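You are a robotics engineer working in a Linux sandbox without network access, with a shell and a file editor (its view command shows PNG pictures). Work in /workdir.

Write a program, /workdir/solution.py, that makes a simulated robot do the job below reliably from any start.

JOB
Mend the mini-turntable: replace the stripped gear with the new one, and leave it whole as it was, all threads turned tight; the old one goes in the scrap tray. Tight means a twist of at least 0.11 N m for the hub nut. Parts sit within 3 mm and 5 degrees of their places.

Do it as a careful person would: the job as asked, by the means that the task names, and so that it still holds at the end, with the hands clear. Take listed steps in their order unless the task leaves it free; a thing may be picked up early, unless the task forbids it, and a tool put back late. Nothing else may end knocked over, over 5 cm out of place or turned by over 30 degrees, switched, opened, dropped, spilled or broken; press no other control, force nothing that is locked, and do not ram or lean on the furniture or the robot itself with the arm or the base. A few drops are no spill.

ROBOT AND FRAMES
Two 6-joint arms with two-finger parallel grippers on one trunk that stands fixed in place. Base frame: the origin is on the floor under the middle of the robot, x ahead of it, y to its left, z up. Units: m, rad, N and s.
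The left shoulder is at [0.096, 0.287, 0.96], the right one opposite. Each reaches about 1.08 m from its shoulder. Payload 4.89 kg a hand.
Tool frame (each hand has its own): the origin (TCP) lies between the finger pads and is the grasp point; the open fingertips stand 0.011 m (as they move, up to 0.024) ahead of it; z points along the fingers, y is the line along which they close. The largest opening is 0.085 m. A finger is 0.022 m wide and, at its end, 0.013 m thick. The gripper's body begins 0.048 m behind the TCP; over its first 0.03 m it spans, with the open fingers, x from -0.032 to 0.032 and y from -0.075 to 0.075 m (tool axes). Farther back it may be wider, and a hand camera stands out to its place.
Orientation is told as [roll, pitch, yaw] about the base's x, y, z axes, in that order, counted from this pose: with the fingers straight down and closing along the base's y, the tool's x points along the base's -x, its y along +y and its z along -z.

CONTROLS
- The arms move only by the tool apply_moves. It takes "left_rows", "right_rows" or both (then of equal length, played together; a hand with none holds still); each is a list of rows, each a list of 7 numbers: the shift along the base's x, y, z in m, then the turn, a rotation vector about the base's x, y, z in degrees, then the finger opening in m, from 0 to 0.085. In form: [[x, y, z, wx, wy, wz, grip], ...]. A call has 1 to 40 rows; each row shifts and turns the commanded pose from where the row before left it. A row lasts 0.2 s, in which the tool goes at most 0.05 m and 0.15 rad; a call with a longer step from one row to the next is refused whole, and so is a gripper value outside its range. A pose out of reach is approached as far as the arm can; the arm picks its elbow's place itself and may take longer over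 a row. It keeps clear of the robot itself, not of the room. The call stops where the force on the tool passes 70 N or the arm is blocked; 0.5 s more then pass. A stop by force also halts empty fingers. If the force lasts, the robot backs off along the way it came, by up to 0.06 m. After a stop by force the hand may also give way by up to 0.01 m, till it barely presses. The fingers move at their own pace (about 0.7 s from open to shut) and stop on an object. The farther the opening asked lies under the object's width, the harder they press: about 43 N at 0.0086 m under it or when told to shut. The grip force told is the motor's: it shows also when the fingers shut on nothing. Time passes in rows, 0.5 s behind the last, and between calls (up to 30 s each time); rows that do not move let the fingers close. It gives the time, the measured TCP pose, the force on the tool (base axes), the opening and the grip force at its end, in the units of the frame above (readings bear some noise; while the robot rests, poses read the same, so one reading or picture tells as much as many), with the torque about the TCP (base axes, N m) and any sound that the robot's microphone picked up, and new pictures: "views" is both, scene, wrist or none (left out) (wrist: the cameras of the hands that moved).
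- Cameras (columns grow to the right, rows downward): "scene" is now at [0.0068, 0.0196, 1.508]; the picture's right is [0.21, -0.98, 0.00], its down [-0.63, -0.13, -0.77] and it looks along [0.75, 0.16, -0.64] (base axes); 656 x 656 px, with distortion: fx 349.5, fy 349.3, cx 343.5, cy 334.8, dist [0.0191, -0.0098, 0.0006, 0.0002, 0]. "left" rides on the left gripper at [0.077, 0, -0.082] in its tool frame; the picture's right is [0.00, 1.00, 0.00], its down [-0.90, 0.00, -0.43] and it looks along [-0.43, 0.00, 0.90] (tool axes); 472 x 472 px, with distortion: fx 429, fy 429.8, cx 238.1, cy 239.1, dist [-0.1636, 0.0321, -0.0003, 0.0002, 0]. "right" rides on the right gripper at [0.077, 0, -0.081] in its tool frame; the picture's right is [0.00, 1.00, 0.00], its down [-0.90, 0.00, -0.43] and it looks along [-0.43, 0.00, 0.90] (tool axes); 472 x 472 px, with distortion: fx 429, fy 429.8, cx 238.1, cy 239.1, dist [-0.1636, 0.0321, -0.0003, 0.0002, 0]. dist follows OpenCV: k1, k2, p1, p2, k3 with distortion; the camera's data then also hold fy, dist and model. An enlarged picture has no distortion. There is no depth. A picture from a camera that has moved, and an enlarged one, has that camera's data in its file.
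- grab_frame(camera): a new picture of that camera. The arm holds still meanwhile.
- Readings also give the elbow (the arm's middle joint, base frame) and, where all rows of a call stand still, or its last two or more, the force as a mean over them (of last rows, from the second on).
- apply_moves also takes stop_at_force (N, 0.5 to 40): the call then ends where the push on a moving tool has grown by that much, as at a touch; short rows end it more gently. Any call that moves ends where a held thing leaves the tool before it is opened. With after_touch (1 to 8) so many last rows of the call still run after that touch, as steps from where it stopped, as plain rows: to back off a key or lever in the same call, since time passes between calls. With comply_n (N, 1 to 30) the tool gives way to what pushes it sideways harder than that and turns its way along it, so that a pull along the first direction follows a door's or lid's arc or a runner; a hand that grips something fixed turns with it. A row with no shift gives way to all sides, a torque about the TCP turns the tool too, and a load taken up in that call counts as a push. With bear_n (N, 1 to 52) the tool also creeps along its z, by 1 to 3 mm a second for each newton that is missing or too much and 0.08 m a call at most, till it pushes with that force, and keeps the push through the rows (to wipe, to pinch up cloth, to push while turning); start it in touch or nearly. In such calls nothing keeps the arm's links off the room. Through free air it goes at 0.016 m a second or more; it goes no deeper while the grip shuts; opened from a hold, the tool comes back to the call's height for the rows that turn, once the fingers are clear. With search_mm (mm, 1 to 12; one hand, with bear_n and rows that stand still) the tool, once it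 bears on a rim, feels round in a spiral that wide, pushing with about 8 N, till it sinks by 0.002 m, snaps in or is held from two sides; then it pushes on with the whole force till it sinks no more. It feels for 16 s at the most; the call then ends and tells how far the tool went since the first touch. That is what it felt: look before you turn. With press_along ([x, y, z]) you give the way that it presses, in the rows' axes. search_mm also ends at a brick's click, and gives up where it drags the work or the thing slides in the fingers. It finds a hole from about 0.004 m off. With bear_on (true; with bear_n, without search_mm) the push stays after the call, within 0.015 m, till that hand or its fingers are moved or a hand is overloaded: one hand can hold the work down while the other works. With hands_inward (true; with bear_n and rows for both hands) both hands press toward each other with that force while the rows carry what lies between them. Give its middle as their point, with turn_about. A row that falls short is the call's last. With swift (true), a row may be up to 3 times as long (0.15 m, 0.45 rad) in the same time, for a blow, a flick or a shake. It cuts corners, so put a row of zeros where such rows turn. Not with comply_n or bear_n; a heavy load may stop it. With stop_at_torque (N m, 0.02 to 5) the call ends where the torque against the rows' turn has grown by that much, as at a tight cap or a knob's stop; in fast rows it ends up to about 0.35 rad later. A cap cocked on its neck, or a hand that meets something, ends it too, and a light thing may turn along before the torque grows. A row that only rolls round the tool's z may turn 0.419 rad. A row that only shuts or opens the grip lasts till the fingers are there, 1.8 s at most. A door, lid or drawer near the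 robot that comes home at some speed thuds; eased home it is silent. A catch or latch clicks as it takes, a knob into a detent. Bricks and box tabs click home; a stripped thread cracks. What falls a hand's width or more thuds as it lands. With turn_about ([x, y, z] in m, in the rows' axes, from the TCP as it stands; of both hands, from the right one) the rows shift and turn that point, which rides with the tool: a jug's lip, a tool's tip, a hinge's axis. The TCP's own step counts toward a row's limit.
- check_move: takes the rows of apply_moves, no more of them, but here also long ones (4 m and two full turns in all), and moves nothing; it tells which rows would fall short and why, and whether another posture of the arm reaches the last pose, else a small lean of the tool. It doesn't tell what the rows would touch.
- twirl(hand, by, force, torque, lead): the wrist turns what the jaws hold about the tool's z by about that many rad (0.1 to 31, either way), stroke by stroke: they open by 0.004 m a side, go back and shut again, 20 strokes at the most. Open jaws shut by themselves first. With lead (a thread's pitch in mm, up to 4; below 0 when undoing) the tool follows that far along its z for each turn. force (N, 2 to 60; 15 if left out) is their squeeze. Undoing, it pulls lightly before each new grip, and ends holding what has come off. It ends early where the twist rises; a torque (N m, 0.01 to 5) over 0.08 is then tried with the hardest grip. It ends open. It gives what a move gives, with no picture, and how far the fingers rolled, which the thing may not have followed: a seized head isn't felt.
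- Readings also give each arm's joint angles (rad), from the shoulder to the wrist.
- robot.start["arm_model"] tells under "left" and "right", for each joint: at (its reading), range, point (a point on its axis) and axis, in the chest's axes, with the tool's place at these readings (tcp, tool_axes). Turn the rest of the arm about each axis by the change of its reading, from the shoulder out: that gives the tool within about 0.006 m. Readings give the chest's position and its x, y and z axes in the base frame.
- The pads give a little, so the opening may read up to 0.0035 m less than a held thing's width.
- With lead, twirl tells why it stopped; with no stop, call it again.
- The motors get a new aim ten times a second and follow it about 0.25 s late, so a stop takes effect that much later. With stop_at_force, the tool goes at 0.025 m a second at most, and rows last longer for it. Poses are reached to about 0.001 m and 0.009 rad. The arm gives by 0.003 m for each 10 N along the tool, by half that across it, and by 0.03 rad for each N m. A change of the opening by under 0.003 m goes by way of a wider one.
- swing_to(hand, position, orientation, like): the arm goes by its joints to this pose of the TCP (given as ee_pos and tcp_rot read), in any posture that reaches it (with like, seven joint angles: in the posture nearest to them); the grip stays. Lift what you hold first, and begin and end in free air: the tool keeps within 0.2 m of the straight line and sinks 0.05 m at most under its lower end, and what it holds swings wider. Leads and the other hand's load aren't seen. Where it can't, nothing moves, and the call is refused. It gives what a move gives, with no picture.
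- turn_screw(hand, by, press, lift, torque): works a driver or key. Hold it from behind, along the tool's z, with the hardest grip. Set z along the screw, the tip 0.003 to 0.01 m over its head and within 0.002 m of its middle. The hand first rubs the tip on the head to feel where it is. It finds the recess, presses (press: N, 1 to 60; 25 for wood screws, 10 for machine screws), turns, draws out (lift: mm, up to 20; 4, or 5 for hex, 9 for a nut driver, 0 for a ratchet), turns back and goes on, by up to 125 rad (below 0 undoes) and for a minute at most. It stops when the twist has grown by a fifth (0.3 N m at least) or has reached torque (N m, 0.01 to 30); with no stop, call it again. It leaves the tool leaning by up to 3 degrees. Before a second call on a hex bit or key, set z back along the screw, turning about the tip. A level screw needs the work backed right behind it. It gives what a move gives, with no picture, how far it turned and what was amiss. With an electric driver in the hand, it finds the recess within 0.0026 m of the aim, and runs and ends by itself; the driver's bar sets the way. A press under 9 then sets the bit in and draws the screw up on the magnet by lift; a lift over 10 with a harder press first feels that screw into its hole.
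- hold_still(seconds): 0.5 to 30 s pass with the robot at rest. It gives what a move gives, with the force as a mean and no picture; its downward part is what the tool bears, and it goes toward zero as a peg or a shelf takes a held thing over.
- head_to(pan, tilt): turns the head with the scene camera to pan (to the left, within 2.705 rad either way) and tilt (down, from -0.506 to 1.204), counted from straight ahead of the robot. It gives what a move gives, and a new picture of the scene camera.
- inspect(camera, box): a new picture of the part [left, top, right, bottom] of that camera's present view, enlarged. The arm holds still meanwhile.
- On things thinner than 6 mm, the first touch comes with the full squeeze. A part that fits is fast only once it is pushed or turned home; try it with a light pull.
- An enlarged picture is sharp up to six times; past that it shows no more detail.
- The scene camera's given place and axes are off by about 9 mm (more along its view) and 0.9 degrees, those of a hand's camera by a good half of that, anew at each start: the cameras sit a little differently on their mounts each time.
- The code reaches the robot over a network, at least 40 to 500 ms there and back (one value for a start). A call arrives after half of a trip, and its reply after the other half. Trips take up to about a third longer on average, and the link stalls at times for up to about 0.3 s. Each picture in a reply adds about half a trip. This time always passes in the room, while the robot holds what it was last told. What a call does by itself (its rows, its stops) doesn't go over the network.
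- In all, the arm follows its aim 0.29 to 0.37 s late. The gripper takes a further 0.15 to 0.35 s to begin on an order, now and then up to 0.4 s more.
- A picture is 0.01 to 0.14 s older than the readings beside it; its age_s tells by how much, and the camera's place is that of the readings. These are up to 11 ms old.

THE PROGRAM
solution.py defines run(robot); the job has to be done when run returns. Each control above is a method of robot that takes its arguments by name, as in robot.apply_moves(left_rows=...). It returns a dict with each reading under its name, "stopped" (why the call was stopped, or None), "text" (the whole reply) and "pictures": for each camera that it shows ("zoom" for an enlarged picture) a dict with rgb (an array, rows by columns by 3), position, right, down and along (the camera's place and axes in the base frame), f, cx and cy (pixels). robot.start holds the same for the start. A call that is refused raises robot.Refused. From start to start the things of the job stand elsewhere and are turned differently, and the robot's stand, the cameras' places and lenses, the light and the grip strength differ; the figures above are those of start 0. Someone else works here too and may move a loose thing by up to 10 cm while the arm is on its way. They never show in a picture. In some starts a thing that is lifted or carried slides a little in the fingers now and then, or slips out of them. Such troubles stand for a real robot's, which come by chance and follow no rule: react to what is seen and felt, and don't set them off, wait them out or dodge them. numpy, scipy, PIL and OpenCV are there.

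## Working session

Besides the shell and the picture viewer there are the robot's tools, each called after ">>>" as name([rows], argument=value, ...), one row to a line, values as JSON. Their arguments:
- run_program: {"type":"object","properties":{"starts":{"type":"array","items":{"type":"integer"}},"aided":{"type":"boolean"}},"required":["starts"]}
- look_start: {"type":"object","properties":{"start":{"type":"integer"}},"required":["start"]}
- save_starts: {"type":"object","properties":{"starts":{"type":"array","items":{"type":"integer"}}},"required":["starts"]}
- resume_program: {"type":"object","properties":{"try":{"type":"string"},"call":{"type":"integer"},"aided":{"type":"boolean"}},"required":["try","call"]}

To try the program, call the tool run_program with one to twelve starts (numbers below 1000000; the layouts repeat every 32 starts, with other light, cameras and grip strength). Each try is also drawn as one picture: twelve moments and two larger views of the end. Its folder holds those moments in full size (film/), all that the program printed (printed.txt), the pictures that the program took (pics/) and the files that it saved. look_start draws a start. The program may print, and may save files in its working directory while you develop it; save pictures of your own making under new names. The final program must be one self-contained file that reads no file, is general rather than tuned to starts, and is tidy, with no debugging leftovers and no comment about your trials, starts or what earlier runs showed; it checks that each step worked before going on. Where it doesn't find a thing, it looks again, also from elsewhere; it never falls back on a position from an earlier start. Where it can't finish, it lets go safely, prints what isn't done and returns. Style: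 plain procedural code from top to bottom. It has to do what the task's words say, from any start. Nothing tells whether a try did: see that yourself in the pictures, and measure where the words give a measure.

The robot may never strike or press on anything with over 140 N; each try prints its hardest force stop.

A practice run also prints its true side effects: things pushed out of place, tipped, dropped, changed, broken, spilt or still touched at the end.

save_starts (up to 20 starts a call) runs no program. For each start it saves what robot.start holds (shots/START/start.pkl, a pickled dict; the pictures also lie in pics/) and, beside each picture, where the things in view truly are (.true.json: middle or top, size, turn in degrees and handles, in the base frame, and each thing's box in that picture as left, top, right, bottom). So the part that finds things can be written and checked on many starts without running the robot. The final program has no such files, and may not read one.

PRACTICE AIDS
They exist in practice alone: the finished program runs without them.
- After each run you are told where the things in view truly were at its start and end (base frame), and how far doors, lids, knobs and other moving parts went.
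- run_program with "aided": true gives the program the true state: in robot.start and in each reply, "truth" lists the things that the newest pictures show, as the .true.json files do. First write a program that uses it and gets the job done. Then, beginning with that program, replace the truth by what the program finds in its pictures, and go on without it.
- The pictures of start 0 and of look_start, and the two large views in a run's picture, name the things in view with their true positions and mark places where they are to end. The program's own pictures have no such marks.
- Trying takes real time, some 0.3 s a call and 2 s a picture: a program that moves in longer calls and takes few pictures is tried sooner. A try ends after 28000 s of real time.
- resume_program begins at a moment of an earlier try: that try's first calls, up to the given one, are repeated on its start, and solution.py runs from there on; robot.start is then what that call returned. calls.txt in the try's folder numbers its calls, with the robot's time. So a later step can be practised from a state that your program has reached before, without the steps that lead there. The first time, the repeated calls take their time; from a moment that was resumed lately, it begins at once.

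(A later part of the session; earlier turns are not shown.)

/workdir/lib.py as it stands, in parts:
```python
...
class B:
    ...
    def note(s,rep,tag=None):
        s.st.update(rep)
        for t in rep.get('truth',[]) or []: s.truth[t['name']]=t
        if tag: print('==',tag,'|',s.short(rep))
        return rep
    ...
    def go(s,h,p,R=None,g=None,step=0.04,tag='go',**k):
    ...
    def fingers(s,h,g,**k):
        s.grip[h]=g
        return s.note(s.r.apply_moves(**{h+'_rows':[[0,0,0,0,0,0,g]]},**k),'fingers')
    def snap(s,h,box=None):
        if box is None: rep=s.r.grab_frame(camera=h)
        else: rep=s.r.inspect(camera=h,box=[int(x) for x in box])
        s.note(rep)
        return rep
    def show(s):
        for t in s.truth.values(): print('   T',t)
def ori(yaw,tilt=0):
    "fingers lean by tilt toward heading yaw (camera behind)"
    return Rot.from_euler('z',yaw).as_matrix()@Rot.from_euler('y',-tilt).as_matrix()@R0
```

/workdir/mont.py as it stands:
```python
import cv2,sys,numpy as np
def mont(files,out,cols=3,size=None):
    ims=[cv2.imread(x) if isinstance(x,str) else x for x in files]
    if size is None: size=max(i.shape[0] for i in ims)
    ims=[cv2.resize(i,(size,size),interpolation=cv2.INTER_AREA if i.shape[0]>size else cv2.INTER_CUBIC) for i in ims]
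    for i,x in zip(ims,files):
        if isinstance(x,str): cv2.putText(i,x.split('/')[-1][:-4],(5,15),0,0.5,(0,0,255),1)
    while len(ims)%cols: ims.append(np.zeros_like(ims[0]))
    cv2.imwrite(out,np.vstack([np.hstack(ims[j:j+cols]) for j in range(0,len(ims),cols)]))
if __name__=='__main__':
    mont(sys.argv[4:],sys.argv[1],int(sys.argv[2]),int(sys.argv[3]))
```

View /workdir/v/m.png

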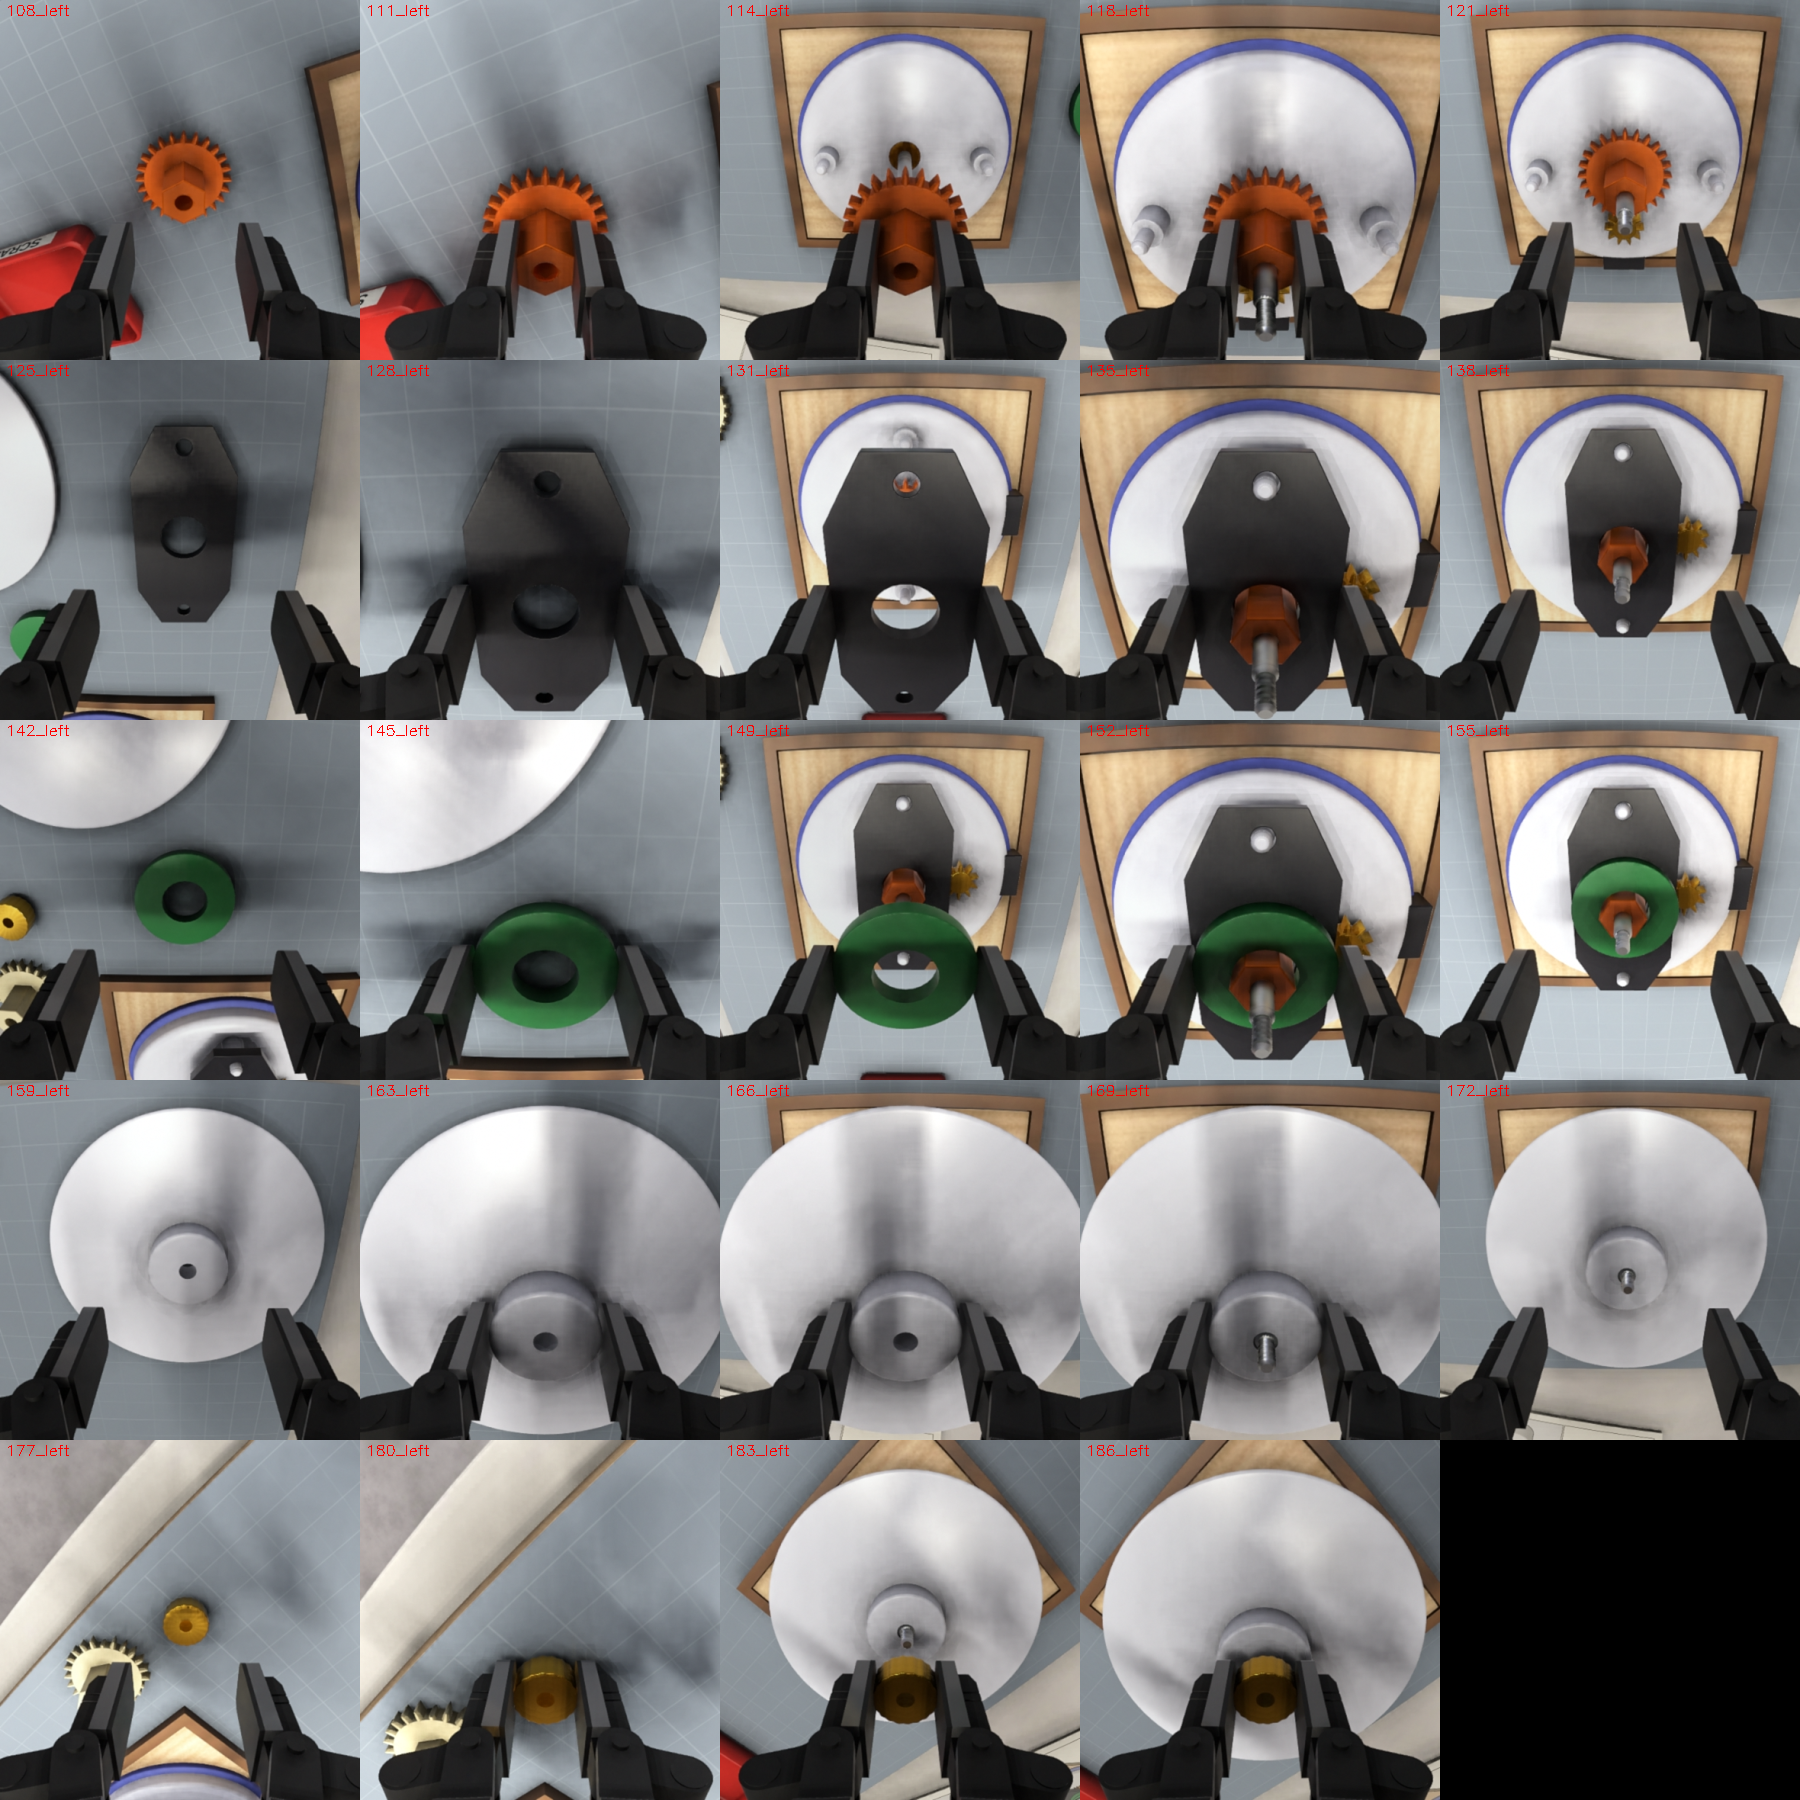

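```bash
cd /workdir; cat > solution.py <<'EOF'
import sys; sys.path.insert(0,'/workdir')
from lib import *
def run(robot):
    b=B(robot); h='left'
    b.note(robot.hold_still(seconds=0.5),'hold')
    for i in range(5):
        r=b.note(robot.twirl(hand=h,by=15,force=30,lead=1.0,torque=0.15),'twirl')
        b.snap(h); print(b.truth['hub nut'], b.truth['mini-turntable platter'])
        if r['stopped']: print(r['stopped']); break
    print(r['text'])
    b.fingers(h,0)
    for i in range(14):
        r=b.note(robot.apply_moves(left_rows=[[0,0,0,0,0,-1.0,0],[0,0,0,0,0,0,0],[0,0,0,0,0,0,0]]),'turn')
    b.snap(h)
    b.show()
EOF
```

```text
(no output)
```

>>> resume_program(try="010_start0", call=165, aided=true)

```text
start 0: the program ran to its end; ended at 621 s after 23 calls; force stops 0; side effects: tt nut is still touched; picture: runs/011_start0/film.png
truly, at the start (base frame, m): gear middle [0.873, 0.115, 0.781], turned 114.0 degrees; mini-turntable platter middle [0.796, 0.265, 0.826], turned -45.0 degrees; hub nut middle [0.796, 0.265, 0.844], turned -45.0 degrees; scrap tray top [0.99, 0.07, 0.769], turned -45.0 degrees; mini-turntable base middle [0.796, 0.265, 0.807], turned -45.0 degrees; repair board middle [0.781, 0.251, 0.756], turned -45.0 degrees; yellow painting t-shirt middle [0.664, 0.759, 0.784]
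truly, at the end (base frame, m): mini-turntable platter middle [0.795, 0.265, 0.826], turned -45.0 degrees; hub nut middle [0.795, 0.265, 0.844], turned 37.0 degrees; stripped gear middle [0.65, 0.218, 0.781], turned -45.0 degrees; scrap tray top [0.99, 0.071, 0.769], turned -45.0 degrees; mini-turntable base middle [0.795, 0.265, 0.807], turned -45.0 degrees; repair board middle [0.781, 0.251, 0.756], turned -45.0 degrees; scrap tray middle [0.99, 0.071, 0.776], turned -45.0 degrees; turntable leaflet middle [1.135, 0.344, 0.873], turned -58.0 degrees
; mean force: [-0.38, -0.35, 2.24] ; torque: [0.03, 0.02, 0.07] ; grip_width: 0.0 ; finger_force: 34.8
== turn | clock: 616.9 ; ee_pos: [0.7951, 0.2657, 0.8757] ; tcp_rot: [-0.019, -0.017, -0.284] ; wrist_force: [0.4, -0.2, 0.3] ; mean force: [-0.21, -0.36, 0.36] ; torque: [0.03, 0.01, 0.02] ; grip_width: 0.0 ; finger_force: 35.0
== turn | clock: 618.2 ; ee_pos: [0.7951, 0.2656, 0.8756] ; tcp_rot: [-0.017, -0.018, -0.302] ; wrist_force: [-0.5, -0.7, 2.8] ; mean force: [-0.27, -0.14, 2.13] ; torque: [-0.01, 0.01, 0.05] ; grip_width: 0.0 ; finger_force: 34.8
== turn | clock: 619.5 ; ee_pos: [0.795, 0.2655, 0.8756] ; tcp_rot: [-0.017, -0.016, -0.319] ; wrist_force: [-1.1, -0.2, 3.2] ; mean force: [-0.16, -0.17, 2.61] ; torque: [0.04, 0.03, 0.0] ; grip_width: 0.0 ; finger_force: 34.5
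== turn | clock: 620.8 ; ee_pos: [0.7949, 0.2655, 0.8756] ; tcp_rot: [-0.017, -0.016, -0.337] ; wrist_force: [-0.3, -0.4, 0.6] ; mean force: [-0.2, -0.13, 0.57] ; torque: [-0.06, 0.0, -0.03] ; grip_width: 0.0 ; finger_force: 34.5
   T {'name': 'gear', 'centre': [0.795, 0.265, 0.806], 'size': [0.051, 0.051, 0.032], 'yaw': 134.0, 'tilt': 0, 'foot_top_z': [0.79, 0.822]}
   T {'name': 'gear bridge', 'centre': [0.796, 0.265, 0.804], 'size': [0.116, 0.054, 0.006], 'yaw': -45.0, 'tilt': 0, 'foot_top_z': [0.801, 0.807]}
   T {'name': 'slip ring', 'centre': [0.796, 0.264, 0.811], 'size': [0.054, 0.054, 0.008], 'yaw': -45.0, 'tilt': 0, 'foot_top_z': [0.807, 0.815]}
   T {'name': 'mini-turntable platter', 'centre': [0.795, 0.265, 0.826], 'size': [0.15, 0.15, 0.022], 'yaw': -45.0, 'tilt': 0, 'foot_top_z': [0.815, 0.836]}
   T {'name': 'hub nut', 'centre': [0.795, 0.265, 0.844], 'size': [0.024, 0.024, 0.014], 'yaw': 37.0, 'tilt': 0, 'foot_top_z': [0.837, 0.851]}
   T {'name': 'stripped gear', 'centre': [0.65, 0.218, 0.781], 'size': [0.051, 0.048, 0.032], 'yaw': -45.0, 'tilt': 0, 'foot_top_z': [0.765, 0.797]}
   T {'name': 'scrap tray', 'centre': [0.99, 0.071, 0.776], 'size': [0.1, 0.09, 0.022], 'yaw': -45.0, 'tilt': 0, 'foot_top_z': [0.765, 0.787]}
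   T {'name': 'mini-turntable base', 'centre': [0.795, 0.265, 0.807], 'size': [0.152, 0.152, 0.084], 'yaw': -45.0, 'tilt': 0, 'foot_top_z': [0.765, 0.849]}
   T {'name': 'repair board', 'centre': [0.781, 0.251, 0.756], 'size': [0.68, 0.3, 0.033], 'yaw': -45.0, 'tilt': 0, 'foot_top_z': [0.74, 0.773]}
   T {'name': 'turntable leaflet', 'centre': [1.135, 0.344, 0.873], 'size': [0.42, 0.193, 0.265], 'yaw': -58.0, 'tilt': 0, 'foot_top_z': [0.74, 1.005]}
```

```bash
cd /workdir; cat runs/011_start0/printed.txt | grep -v '^   T' | cut -c1-420 | head -36; cat runs/011_start0/calls.txt | tail -24 | head -10; python3 mont.py v/m.png 4 360 $(ls runs/011_start0/pics/*.png | tail -n 4)
```

```text
== hold | clock: 436.0 ; ee_pos: [0.7962, 0.2645, 0.876] ; tcp_rot: [0.005, -0.002, 0.002] ; wrist_force: [0.3, 0.2, 0.0] ; mean force: [-0.09, -0.32, -0.08] ; torque: [-0.01, 0.0, 0.01] ; grip_width: 0.0234 ; finger_force: 42.8
== twirl | clock: 489.7 ; ee_pos: [0.7952, 0.2649, 0.8744] ; tcp_rot: [0.016, 0.005, -2.425] ; wrist_force: [0.9, 0.3, -0.1] ; mean force: [0.07, 0.07, 0.1] ; torque: [0.02, 0.02, -0.03] ; grip_width: 0.0354 ; finger_force: 0.1 ; fingers rolled: 14.992 ; strokes: 6
{'name': 'hub nut', 'centre': [0.796, 0.265, 0.848], 'size': [0.024, 0.024, 0.014], 'yaw': -107.0, 'tilt': 0, 'foot_top_z': [0.841, 0.855]} {'name': 'mini-turntable platter', 'centre': [0.795, 0.265, 0.826], 'size': [0.15, 0.15, 0.022], 'yaw': -45.0, 'tilt': 0, 'foot_top_z': [0.815, 0.836]}
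== twirl | clock: 553.3 ; ee_pos: [0.7953, 0.2651, 0.8733] ; tcp_rot: [0.009, -0.003, -1.711] ; wrist_force: [0.2, -0.1, 0.0] ; mean force: [0.19, -0.05, 0.1] ; torque: [0.01, 0.01, -0.01] ; grip_width: 0.0354 ; finger_force: 0.0 ; fingers rolled: 14.992 ; strokes: 6
{'name': 'hub nut', 'centre': [0.795, 0.265, 0.846], 'size': [0.024, 0.024, 0.014], 'yaw': 114.0, 'tilt': 0, 'foot_top_z': [0.839, 0.853]} {'name': 'mini-turntable platter', 'centre': [0.795, 0.265, 0.826], 'size': [0.15, 0.15, 0.022], 'yaw': -45.0, 'tilt': 0, 'foot_top_z': [0.815, 0.836]}
== twirl | clock: 600.3 ; ee_pos: [0.7952, 0.2655, 0.8724] ; tcp_rot: [-0.019, -0.014, -0.093] ; wrist_force: [0.0, -0.4, 0.2] ; mean force: [0.01, -0.07, 0.0] ; torque: [0.02, -0.02, 0.0] ; grip_width: 0.0354 ; finger_force: 0.1 ; fingers rolled: 7.54 ; strokes: 5 ; stopped: the twist at the wrist rose to the torque asked for
{'name': 'hub nut', 'centre': [0.795, 0.265, 0.844], 'size': [0.024, 0.024, 0.014], 'yaw': 40.0, 'tilt': 0, 'foot_top_z': [0.837, 0.851]} {'name': 'mini-turntable platter', 'centre': [0.795, 0.265, 0.826], 'size': [0.15, 0.15, 0.022], 'yaw': -45.0, 'tilt': 0, 'foot_top_z': [0.815, 0.836]}
the twist at the wrist rose to the torque asked for
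clock: 600.3
left_ee_pos: [0.7952, 0.2655, 0.8724]
left_tcp_rot: [-0.019, -0.014, -0.093]
left_wrist_force: [0.0, -0.4, 0.2]
left_mean force: [0.01, -0.07, 0.0]
left_torque: [0.02, -0.02, 0.0]
left_grip_width: 0.0354
left_finger_force: 0.1
left_joint angles: [0.021, 0.721, 0.0, 1.288, 2.021, 1.55, -0.072]
left_elbow: [0.3414, 0.4087, 1.2802]
right_ee_pos: [0.4726, -0.0384, 1.1178]
right_tcp_rot: [0.0, 0.0, 0.0]
right_wrist_force: [0.3, 0.8, 0.6]
right_mean force: [-0.02, -0.15, 0.07]
right_torque: [0.0, 0.03, 0.0]
right_grip_width: 0.0857
right_finger_force: 0.0
right_joint angles: [0.506, 0.127, 0.0, 1.499, 1.627, 1.571, 0.506]
right_elbow: [0.1027, -0.3881, 1.3837]
chest position: [-0.0, -0.0001, 0.96]
chest axes: [[1.0, 0.0, 0.0], [0.0, 1.0, 0.0], [0.0, 0.0, 1.0]]
head pan, tilt: [0.208, 0.7]
fingers rolled: 7.54
strokes: 5
stopped: the twist at the wrist rose to the torque asked for
== fingers | clock: 602.0 ; ee_pos: [0.7952, 0.2657, 0.8726] ; tcp_rot: [-0.024, -0.014, -0.093] ; wrist_force: [1.3, 0.3, 1.1] ; mean force: [-0.09, 0.23, 0.16] ; torque: [-0.17, 0.03, 0.01] ; grip_width: 0.0239 ; finger_force: 43.3
== turn | clock: 603.3 ; ee_pos: [0.7952, 0.2658, 0.8726] ; tcp_rot: [-0.026, -0.014, -0.105] ; wrist_force: [-0.4, 0.5, 0.5] ; mean force: [0.25, 0.37, -0.27] ; torque: [-0.06, 0.05, 0.16] ; grip_width: 0.0239 ; finger_force: 43.0
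== turn | clock: 604.6 ; ee_pos: [0.7953, 0.2657, 0.8727] ; tcp_rot: [-0.024, -0.012, -0.121] ; wrist_force: [0.4, -0.1, -0.1] ; mean force: [0.3, -0.07, 0.09] ; torque: [-0.03, 0.02, 0.18] ; grip_width: 0.0239 ; finger_force: 42.5
165 434.9 s grab_frame
166 436.0 s hold_still
167 489.7 s twirl
168 489.8 s grab_frame
169 553.3 s twirl
170 553.3 s grab_frame
171 600.3 s twirl
172 600.4 s grab_frame
173 602.0 s apply_moves
174 603.3 s apply_moves
```

View /workdir/v/m.png

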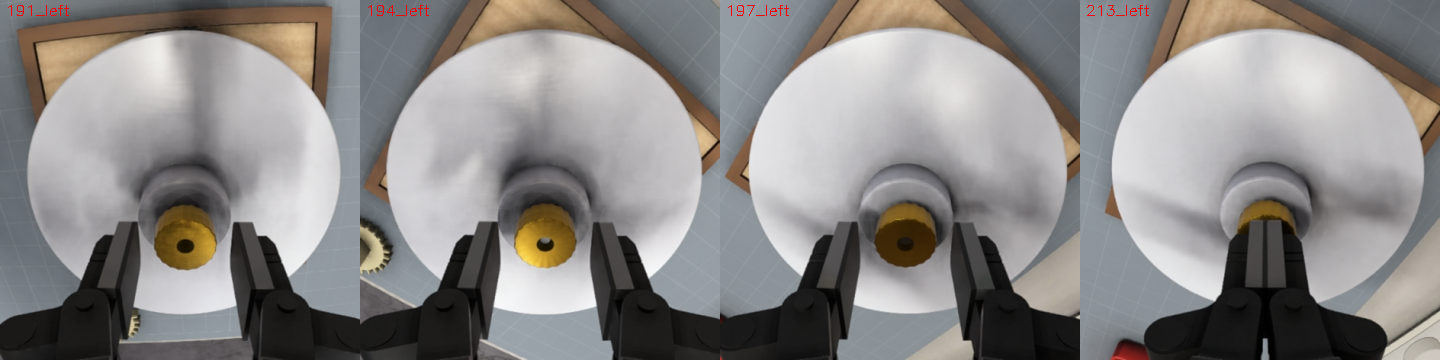

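```bash
cd /workdir; cat > solution.py <<'EOF'
import sys; sys.path.insert(0,'/workdir')
from lib import *
def run(robot):
    b=B(robot); h='left'
    b.note(robot.hold_still(seconds=0.5),'hold')
    b.grip[h]=0.036
    b.go(h,[0.7953,0.265,0.863],ori(0)); b.snap(h); print(b.truth['hub nut'])
    b.fingers(h,0)
    def turn(d):
        r=b.note(robot.apply_moves(left_rows=[[0,0,0,0,0,d,0],[0,0,0,0,0,0,0]]))
        print(d,r['left_tcp_rot'],r['left_torque'],r['left_wrist_force'],r['left_grip_width'],[l for l in r['text'].split('\n') if 'sound' in l or 'crack' in l or 'hear' in l])
        return r
    for i in range(8): turn(4)
    b.snap(h); print(b.truth['hub nut'])
    for i in range(40): 
        turn(-4)
        if i%8==7: b.snap(h); print(b.truth['hub nut'],b.truth['mini-turntable base']['yaw'])
    b.show()
EOF
```

```text
(no output)
```

>>> resume_program(try="011_start0", call=172, aided=true)

```text
start 0: the program ran to its end; ended at 659 s after 58 calls; force stops 0; side effects: tt nut is still touched; picture: runs/012_start0/film.png
truly, at the start (base frame, m): gear middle [0.873, 0.115, 0.781], turned 114.0 degrees; mini-turntable platter middle [0.796, 0.265, 0.826], turned -45.0 degrees; hub nut middle [0.796, 0.265, 0.844], turned -45.0 degrees; scrap tray top [0.99, 0.07, 0.769], turned -45.0 degrees; mini-turntable base middle [0.796, 0.265, 0.807], turned -45.0 degrees; repair board middle [0.781, 0.251, 0.756], turned -45.0 degrees; yellow painting t-shirt middle [0.664, 0.759, 0.784]
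truly, at the end (base frame, m): mini-turntable platter middle [0.795, 0.265, 0.826], turned -46.0 degrees; hub nut middle [0.796, 0.265, 0.844], turned 31.0 degrees; stripped gear middle [0.65, 0.218, 0.781], turned -45.0 degrees; scrap tray top [0.99, 0.07, 0.769], turned -45.0 degrees; mini-turntable base middle [0.796, 0.265, 0.807], turned -45.0 degrees; repair board middle [0.781, 0.251, 0.756], turned -45.0 degrees; scrap tray middle [0.99, 0.07, 0.776], turned -45.0 degrees; turntable leaflet middle [1.135, 0.344, 0.873], turned -58.0 degrees
z': [0.837, 0.851]} -45.0
-4 [0.0, 0.002, -1.182] [0.01, 0.0, 0.12] [-0.9, 1.4, 0.3] 0.0236 []
-4 [0.0, 0.002, -1.251] [0.02, 0.02, 0.21] [0.0, -1.0, 0.6] 0.0236 []
-4 [0.0, 0.002, -1.316] [-0.01, -0.04, 0.31] [0.5, -0.3, -1.0] 0.0236 []
-4 [0.0, 0.002, -1.386] [0.01, 0.0, 0.28] [0.2, -0.2, 0.0] 0.0243 []
-4 [0.0, 0.002, -1.462] [-0.01, 0.02, 0.25] [0.7, -1.3, -0.6] 0.0243 []
-4 [0.004, 0.002, -1.534] [0.04, 0.0, 0.19] [2.4, 0.9, -1.1] 0.0237 []
-4 [0.002, 0.003, -1.599] [0.01, -0.04, 0.26] [3.0, -1.4, -0.7] 0.0237 []
-4 [0.003, 0.004, -1.661] [0.03, 0.02, 0.36] [0.4, 1.1, 0.9] 0.0237 []
{'name': 'hub nut', 'centre': [0.796, 0.265, 0.844], 'size': [0.024, 0.024, 0.014], 'yaw': 31.0, 'tilt': 0, 'foot_top_z': [0.837, 0.851]} -45.0
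-4 [0.003, 0.003, -1.735] [0.01, 0.0, 0.34] [0.6, 0.2, -0.2] 0.0239 []
-4 [0.003, 0.002, -1.81] [-0.01, 0.03, 0.29] [0.2, 0.2, -0.5] 0.0239 []
-4 [0.003, 0.002, -1.882] [-0.02, 0.01, 0.17] [0.3, 0.1, 0.4] 0.0239 []
-4 [0.003, 0.002, -1.955] [0.01, 0.0, 0.11] [-0.8, 0.1, -0.1] 0.0237 []
-4 [0.005, 0.002, -2.019] [-0.02, 0.0, 0.17] [2.0, -0.2, -0.2] 0.0237 []
-4 [0.003, 0.002, -2.084] [0.0, 0.01, 0.31] [0.8, -0.3, 0.2] 0.0237 []
-4 [0.002, 0.0, -2.157] [-0.02, -0.01, 0.25] [0.2, 0.6, 0.7] 0.0239 []
-4 [0.002, 0.0, -2.225] [-0.01, -0.01, 0.22] [0.6, 0.1, 0.7] 0.0239 []
{'name': 'hub nut', 'centre': [0.796, 0.265, 0.844], 'size': [0.024, 0.024, 0.014], 'yaw': 31.0, 'tilt': 0, 'foot_top_z': [0.837, 0.851]} -45.0
   T {'name': 'mini-turntable platter', 'centre': [0.795, 0.265, 0.826], 'size': [0.15, 0.15, 0.022], 'yaw': -46.0, 'tilt': 0, 'foot_top_z': [0.815, 0.836]}
   T {'name': 'hub nut', 'centre': [0.796, 0.265, 0.844], 'size': [0.024, 0.024, 0.014], 'yaw': 31.0, 'tilt': 0, 'foot_top_z': [0.837, 0.851]}
   T {'name': 'stripped gear', 'centre': [0.65, 0.218, 0.781], 'size': [0.051, 0.048, 0.032], 'yaw': -45.0, 'tilt': 0, 'foot_top_z': [0.765, 0.797]}
   T {'name': 'scrap tray', 'centre': [0.99, 0.07, 0.776], 'size': [0.1, 0.09, 0.022], 'yaw': -45.0, 'tilt': 0, 'foot_top_z': [0.765, 0.787]}
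   T {'name': 'mini-turntable base', 'centre': [0.796, 0.265, 0.807], 'size': [0.152, 0.152, 0.084], 'yaw': -45.0, 'tilt': 0, 'foot_top_z': [0.765, 0.849]}
   T {'name': 'repair board', 'centre': [0.781, 0.251, 0.756], 'size': [0.68, 0.3, 0.033], 'yaw': -45.0, 'tilt': 0, 'foot_top_z': [0.74, 0.773]}
   T {'name': 'turntable leaflet', 'centre': [1.135, 0.344, 0.873], 'size': [0.42, 0.193, 0.265], 'yaw': -58.0, 'tilt': 0, 'foot_top_z': [0.74, 1.005]}
```

```bash
cd /workdir; cat runs/012_start0/printed.txt | grep -v '^   T' | cut -c1-150 | head -44
```

```text
== hold | clock: 600.9 ; ee_pos: [0.7958, 0.2651, 0.8712] ; tcp_rot: [-0.021, -0.016, -0.052] ; wrist_force: [0.3, 0.2, -0.1] ; mean force: [-0.08, -0
== go | clock: 602.2 ; ee_pos: [0.7955, 0.2656, 0.8631] ; tcp_rot: [-0.002, -0.002, -0.002] ; wrist_force: [0.9, 0.3, -0.1] ; mean force: [0.21, 0.1, 
{'name': 'hub nut', 'centre': [0.796, 0.265, 0.844], 'size': [0.024, 0.024, 0.014], 'yaw': 41.0, 'tilt': 0, 'foot_top_z': [0.837, 0.851]}
== fingers | clock: 603.9 ; ee_pos: [0.7955, 0.2651, 0.8633] ; tcp_rot: [-0.003, -0.002, -0.002] ; wrist_force: [0.6, -2.2, 0.4] ; mean force: [0.0, -
4 [0.0, 0.0, 0.067] [-0.03, -0.01, -0.12] [-0.5, -1.0, 0.6] 0.024 []
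4 [0.0, 0.0, 0.134] [0.0, 0.02, -0.08] [0.0, 0.3, -0.6] 0.024 []
4 [0.0, 0.0, 0.208] [0.04, 0.0, -0.05] [0.3, 0.0, 0.2] 0.024 []
4 [0.0, 0.0, 0.277] [0.03, -0.04, -0.05] [0.3, 0.4, -0.3] 0.024 []
4 [0.0, 0.0, 0.349] [-0.02, 0.0, 0.0] [-0.2, -0.4, -0.2] 0.024 []
4 [0.0, 0.0, 0.417] [0.0, -0.01, -0.02] [0.1, 0.0, -0.5] 0.024 []
4 [0.0, 0.0, 0.487] [0.0, 0.03, -0.01] [0.0, -0.6, 0.8] 0.024 []
4 [0.0, 0.0, 0.558] [0.01, 0.0, 0.0] [-0.6, 0.5, -1.1] 0.024 []
{'name': 'hub nut', 'centre': [0.796, 0.265, 0.844], 'size': [0.024, 0.024, 0.014], 'yaw': 73.0, 'tilt': 0, 'foot_top_z': [0.837, 0.851]}
-4 [0.0, 0.0, 0.492] [-0.03, 0.03, 0.02] [-0.9, -0.5, 0.2] 0.024 []
-4 [0.0, 0.0, 0.419] [-0.02, 0.02, 0.02] [-0.3, 0.1, 0.3] 0.024 []
-4 [0.0, 0.0, 0.349] [0.02, -0.02, 0.06] [0.1, -0.7, 0.0] 0.024 []
-4 [0.0, 0.0, 0.279] [0.0, 0.02, 0.06] [0.2, 0.3, 2.6] 0.024 []
-4 [0.0, 0.0, 0.213] [0.02, 0.02, 0.07] [1.6, 0.0, -0.1] 0.024 []
-4 [0.0, 0.0, 0.143] [0.0, 0.0, 0.13] [-0.5, 0.3, 0.6] 0.024 []
-4 [0.0, 0.0, 0.075] [-0.01, -0.02, 0.12] [-0.6, 0.2, 1.5] 0.024 []
-4 [0.0, 0.0, 0.007] [0.01, -0.01, 0.18] [-0.3, -0.7, -0.7] 0.024 []
{'name': 'hub nut', 'centre': [0.796, 0.265, 0.844], 'size': [0.024, 0.024, 0.014], 'yaw': 41.0, 'tilt': 0, 'foot_top_z': [0.837, 0.851]} -45.0
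-4 [0.0, 0.0, -0.063] [0.01, -0.01, 0.21] [0.1, -0.3, 0.1] 0.024 []
-4 [0.0, 0.0, -0.134] [0.01, -0.01, 0.21] [0.8, -0.3, -0.4] 0.024 []
-4 [0.0, 0.0, -0.201] [0.01, 0.02, 0.31] [-0.7, -0.7, 0.9] 0.024 []
-4 [0.0, 0.0, -0.274] [0.0, 0.01, 0.22] [-0.4, 0.2, -0.2] 0.024 []
-4 [0.0, 0.0, -0.344] [-0.03, -0.01, 0.14] [0.5, -0.4, 0.3] 0.024 []
-4 [0.0, 0.0, -0.414] [0.01, 0.0, 0.08] [-0.3, 0.2, -1.1] 0.0235 []
-4 [0.0, 0.0, -0.483] [-0.04, -0.02, 0.23] [0.3, -0.3, -1.5] 0.0235 []
-4 [0.0, 0.0, -0.546] [0.0, 0.0, 0.29] [0.1, 0.8, -0.7] 0.0242 []
{'name': 'hub nut', 'centre': [0.796, 0.265, 0.844], 'size': [0.024, 0.024, 0.014], 'yaw': 31.0, 'tilt': 0, 'foot_top_z': [0.837, 0.851]} -45.0
-4 [0.0, 0.0, -0.623] [-0.02, 0.02, 0.28] [0.5, 0.0, -0.5] 0.0242 []
-4 [0.0, 0.0, -0.691] [0.01, 0.02, 0.17] [-1.0, 0.2, 0.0] 0.0242 []
-4 [0.0, 0.0, -0.763] [0.01, -0.01, 0.18] [0.5, 1.2, -0.9] 0.0237 []
-4 [0.0, 0.0, -0.829] [0.0, 0.01, 0.29] [0.6, 0.3, 0.8] 0.0237 []
-4 [0.0, 0.0, -0.895] [0.01, 0.05, 0.38] [-1.0, -0.3, -0.8] 0.0237 []
-4 [0.0, 0.0, -0.967] [0.0, -0.02, 0.29] [1.4, 0.7, -0.1] 0.0241 []
-4 [0.0, 0.0, -1.044] [0.0, 0.02, 0.26] [0.6, 0.1, -0.1] 0.0241 []
-4 [-0.002, 0.002, -1.113] [-0.01, -0.04, 0.14] [0.0, -0.2, -0.7] 0.0241 []
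{'name': 'hub nut', 'centre': [0.796, 0.265, 0.844], 'size': [0.024, 0.024, 0.014], 'yaw': 31.0, 'tilt': 0, 'foot_top_z': [0.837, 0.851]} -45.0
-4 [0.0, 0.002, -1.182] [0.01, 0.0, 0.12] [-0.9, 1.4, 0.3] 0.0236 []
-4 [0.0, 0.002, -1.251] [0.02, 0.02, 0.21] [0.0, -1.0, 0.6] 0.0236 []
-4 [0.0, 0.002, -1.316] [-0.01, -0.04, 0.31] [0.5, -0.3, -1.0] 0.0236 []
-4 [0.0, 0.002, -1.386] [0.01, 0.0, 0.28] [0.2, -0.2, 0.0] 0.0243 []
```

```bash
cd /workdir; cat runs/007_start0/pics/025_left.json; echo; cat runs/007_start0/pics/026_zoom.json; echo; cat runs/004_start0/pics/006_zoom.json; echo; python3 -c "
import pickle,numpy as np
for i in range(0,32,2):
    s=pickle.load(open(f'shots/{i}/start.pkl','rb'))
    print(i,[(c,p['rgb'].shape[0],p['f'],p['cx'],p['cy'],np.round(p['dist'][:2],3).tolist(),p['model']) for c,p in s['pictures'].items() if c!='right'], np.round(s['pictures']['left']['position']-s['left_ee_pos'],4), s['chest position'], s['pictures']['scene']['position'])
"
python3 -c "
import pickle,cv2,numpy as np,json
ims=[]
for i in range(32):
    s=pickle.load(open(f'shots/{i}/start.pkl','rb'))
    th={t['name']:t for t in json.load(open(f'shots/{i}/pics/000_scene.true.json'))['things']}
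    b=th['hub nut']['box'] if 'hub nut' in th else [328,328,328,328]
    x,y=(b[0]+b[2])//2,(b[1]+b[3])//2
    im=cv2.getRectSubPix(s['pictures']['scene']['rgb'][:,:,::-1].copy(),(240,180),(x,y))
    cv2.putText(im,str(i),(3,15),0,0.5,(0,0,255),1)
    ims.append(im)
cv2.imwrite('v/m.png',np.vstack([np.hstack(ims[j*8:j*8+8]) for j in range(4)]))
"
```

```text
{"position": [0.7413, 0.2096, 0.9807], "right": [-0.7068, 0.7074, 0.0055], "down": [0.6392, 0.6354, 0.4333], "along": [0.303, 0.3098, -0.9012], "f": 429.0, "cx": 238.1, "cy": 239.1, "fy": 429.8, "dist": [-0.1636, 0.0321, -0.0003, 0.0002, 0], "model": "radial", "age_s": 0.033}
{"position": [0.7413, 0.2096, 0.9808], "right": [-0.7069, 0.7074, 0.0054], "down": [0.6391, 0.6354, 0.4334], "along": [0.3032, 0.3099, -0.9011], "f": 1249.0, "cx": 236.1, "cy": 203.4, "age_s": 0.039}
{"position": [0.0068, 0.0196, 1.508], "right": [0.2066, -0.9784, 0.0], "down": [-0.6298, -0.133, -0.7653], "along": [0.7488, 0.1581, -0.6437], "f": 2085.9, "cx": 378.6, "cy": 326.9, "age_s": 0.036}
0 [('scene', 656, 349.5, 343.5, 334.8, [0.019, -0.01], 'radial'), ('left', 472, 429.0, 238.1, 239.1, [-0.164, 0.032], 'radial')] [-0.0772 -0.001   0.0819] [-0.0, -0.0001, 0.96] [0.0068 0.0196 1.508 ]
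2 [('scene', 656, 342.6, 343.5, 334.8, [0.019, -0.01], 'radial'), ('left', 472, 429.0, 238.1, 239.1, [-0.164, 0.032], 'radial')] [-0.0772 -0.0012  0.0818] [-0.0002, -0.0001, 0.96] [1.2900e-02 1.0000e-03 1.5175e+00]
4 [('scene', 656, 285.9, 343.5, 334.8, [0.019, -0.01], 'radial'), ('left', 472, 429.0, 238.1, 239.1, [-0.164, 0.032], 'radial')] [-0.0766 -0.0011  0.0819] [0.0, -0.0002, 0.96] [-0.016  -0.0526  1.4955]
6 [('scene', 656, 286.9, 343.5, 334.8, [0.019, -0.01], 'radial'), ('left', 472, 429.0, 238.1, 239.1, [-0.164, 0.032], 'radial')] [-0.0758 -0.0002  0.0817] [0.0002, -0.0, 0.96] [ 0.0068 -0.006   1.5047]
8 [('scene', 656, 356.3, 343.5, 334.8, [0.019, -0.01], 'radial'), ('left', 472, 429.0, 238.1, 239.1, [-0.164, 0.032], 'radial')] [-0.0759  0.0003  0.0817] [0.0001, -0.0002, 0.9601] [ 0.0113 -0.0036  1.5138]
10 [('scene', 656, 286.0, 343.5, 334.8, [0.019, -0.01], 'radial'), ('left', 472, 429.0, 238.1, 239.1, [-0.164, 0.032], 'radial')] [-0.076   0.0006  0.082 ] [-0.0, 0.0002, 0.9599] [ 7.5000e-03 -1.0000e-03  1.5056e+00]
12 [('scene', 656, 330.8, 343.5, 334.8, [0.019, -0.01], 'radial'), ('left', 472, 429.0, 238.1, 239.1, [-0.164, 0.032], 'radial')] [-0.0777 -0.0001  0.0821] [0.0001, 0.0001, 0.9601] [0.0044 0.0244 1.5058]
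14 [('scene', 656, 284.3, 343.5, 334.8, [0.019, -0.01], 'radial'), ('left', 472, 429.0, 238.1, 239.1, [-0.164, 0.032], 'radial')] [-0.0759  0.0007  0.0821] [0.0001, 0.0001, 0.96] [0.0158 0.008  1.5273]
16 [('scene', 656, 304.5, 343.5, 334.8, [0.019, -0.01], 'radial'), ('left', 472, 429.0, 238.1, 239.1, [-0.164, 0.032], 'radial')] [-0.0779 -0.0008  0.0818] [-0.0002, 0.0001, 0.9602] [-0.0114 -0.051   1.4999]
18 [('scene', 656, 278.5, 343.5, 334.8, [0.019, -0.01], 'radial'), ('left', 472, 429.0, 238.1, 239.1, [-0.164, 0.032], 'radial')] [-0.0762  0.0005  0.0818] [-0.0001, 0.0001, 0.96] [0.0076 0.0256 1.5129]
20 [('scene', 656, 357.9, 343.5, 334.8, [0.019, -0.01], 'radial'), ('left', 472, 429.0, 238.1, 239.1, [-0.164, 0.032], 'radial')] [-0.0775 -0.0011  0.0818] [0.0001, 0.0, 0.9601] [0.0137 0.0153 1.5229]
22 [('scene', 656, 325.7, 343.5, 334.8, [0.019, -0.01], 'radial'), ('left', 472, 429.0, 238.1, 239.1, [-0.164, 0.032], 'radial')] [-0.0773 -0.0008  0.0821] [0.0001, -0.0001, 0.96] [0.0156 0.0087 1.5269]
24 [('scene', 656, 278.6, 343.5, 334.8, [0.019, -0.01], 'radial'), ('left', 472, 429.0, 238.1, 239.1, [-0.164, 0.032], 'radial')] [-0.0756  0.0003  0.082 ] [0.0, -0.0001, 0.9601] [ 0.0076 -0.0116  1.5071]
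26 [('scene', 656, 295.8, 343.5, 334.8, [0.019, -0.01], 'radial'), ('left', 472, 429.0, 238.1, 239.1, [-0.164, 0.032], 'radial')] [-0.0767  0.0012  0.0819] [0.0001, -0.0001, 0.96] [-0.0027  0.0032  1.4899]
28 [('scene', 656, 341.5, 343.5, 334.8, [0.019, -0.01], 'radial'), ('left', 472, 429.0, 238.1, 239.1, [-0.164, 0.032], 'radial')] [-0.0766 -0.0012  0.0819] [0.0001, -0.0001, 0.96] [0.0127 0.0227 1.5246]
30 [('scene', 656, 272.6, 343.5, 334.8, [0.019, -0.01], 'radial'), ('left', 472, 429.0, 238.1, 239.1, [-0.164, 0.032], 'radial')] [-0.0781 -0.0008  0.0821] [0.0001, -0.0, 0.96] [0.0063 0.0084 1.5039]
```

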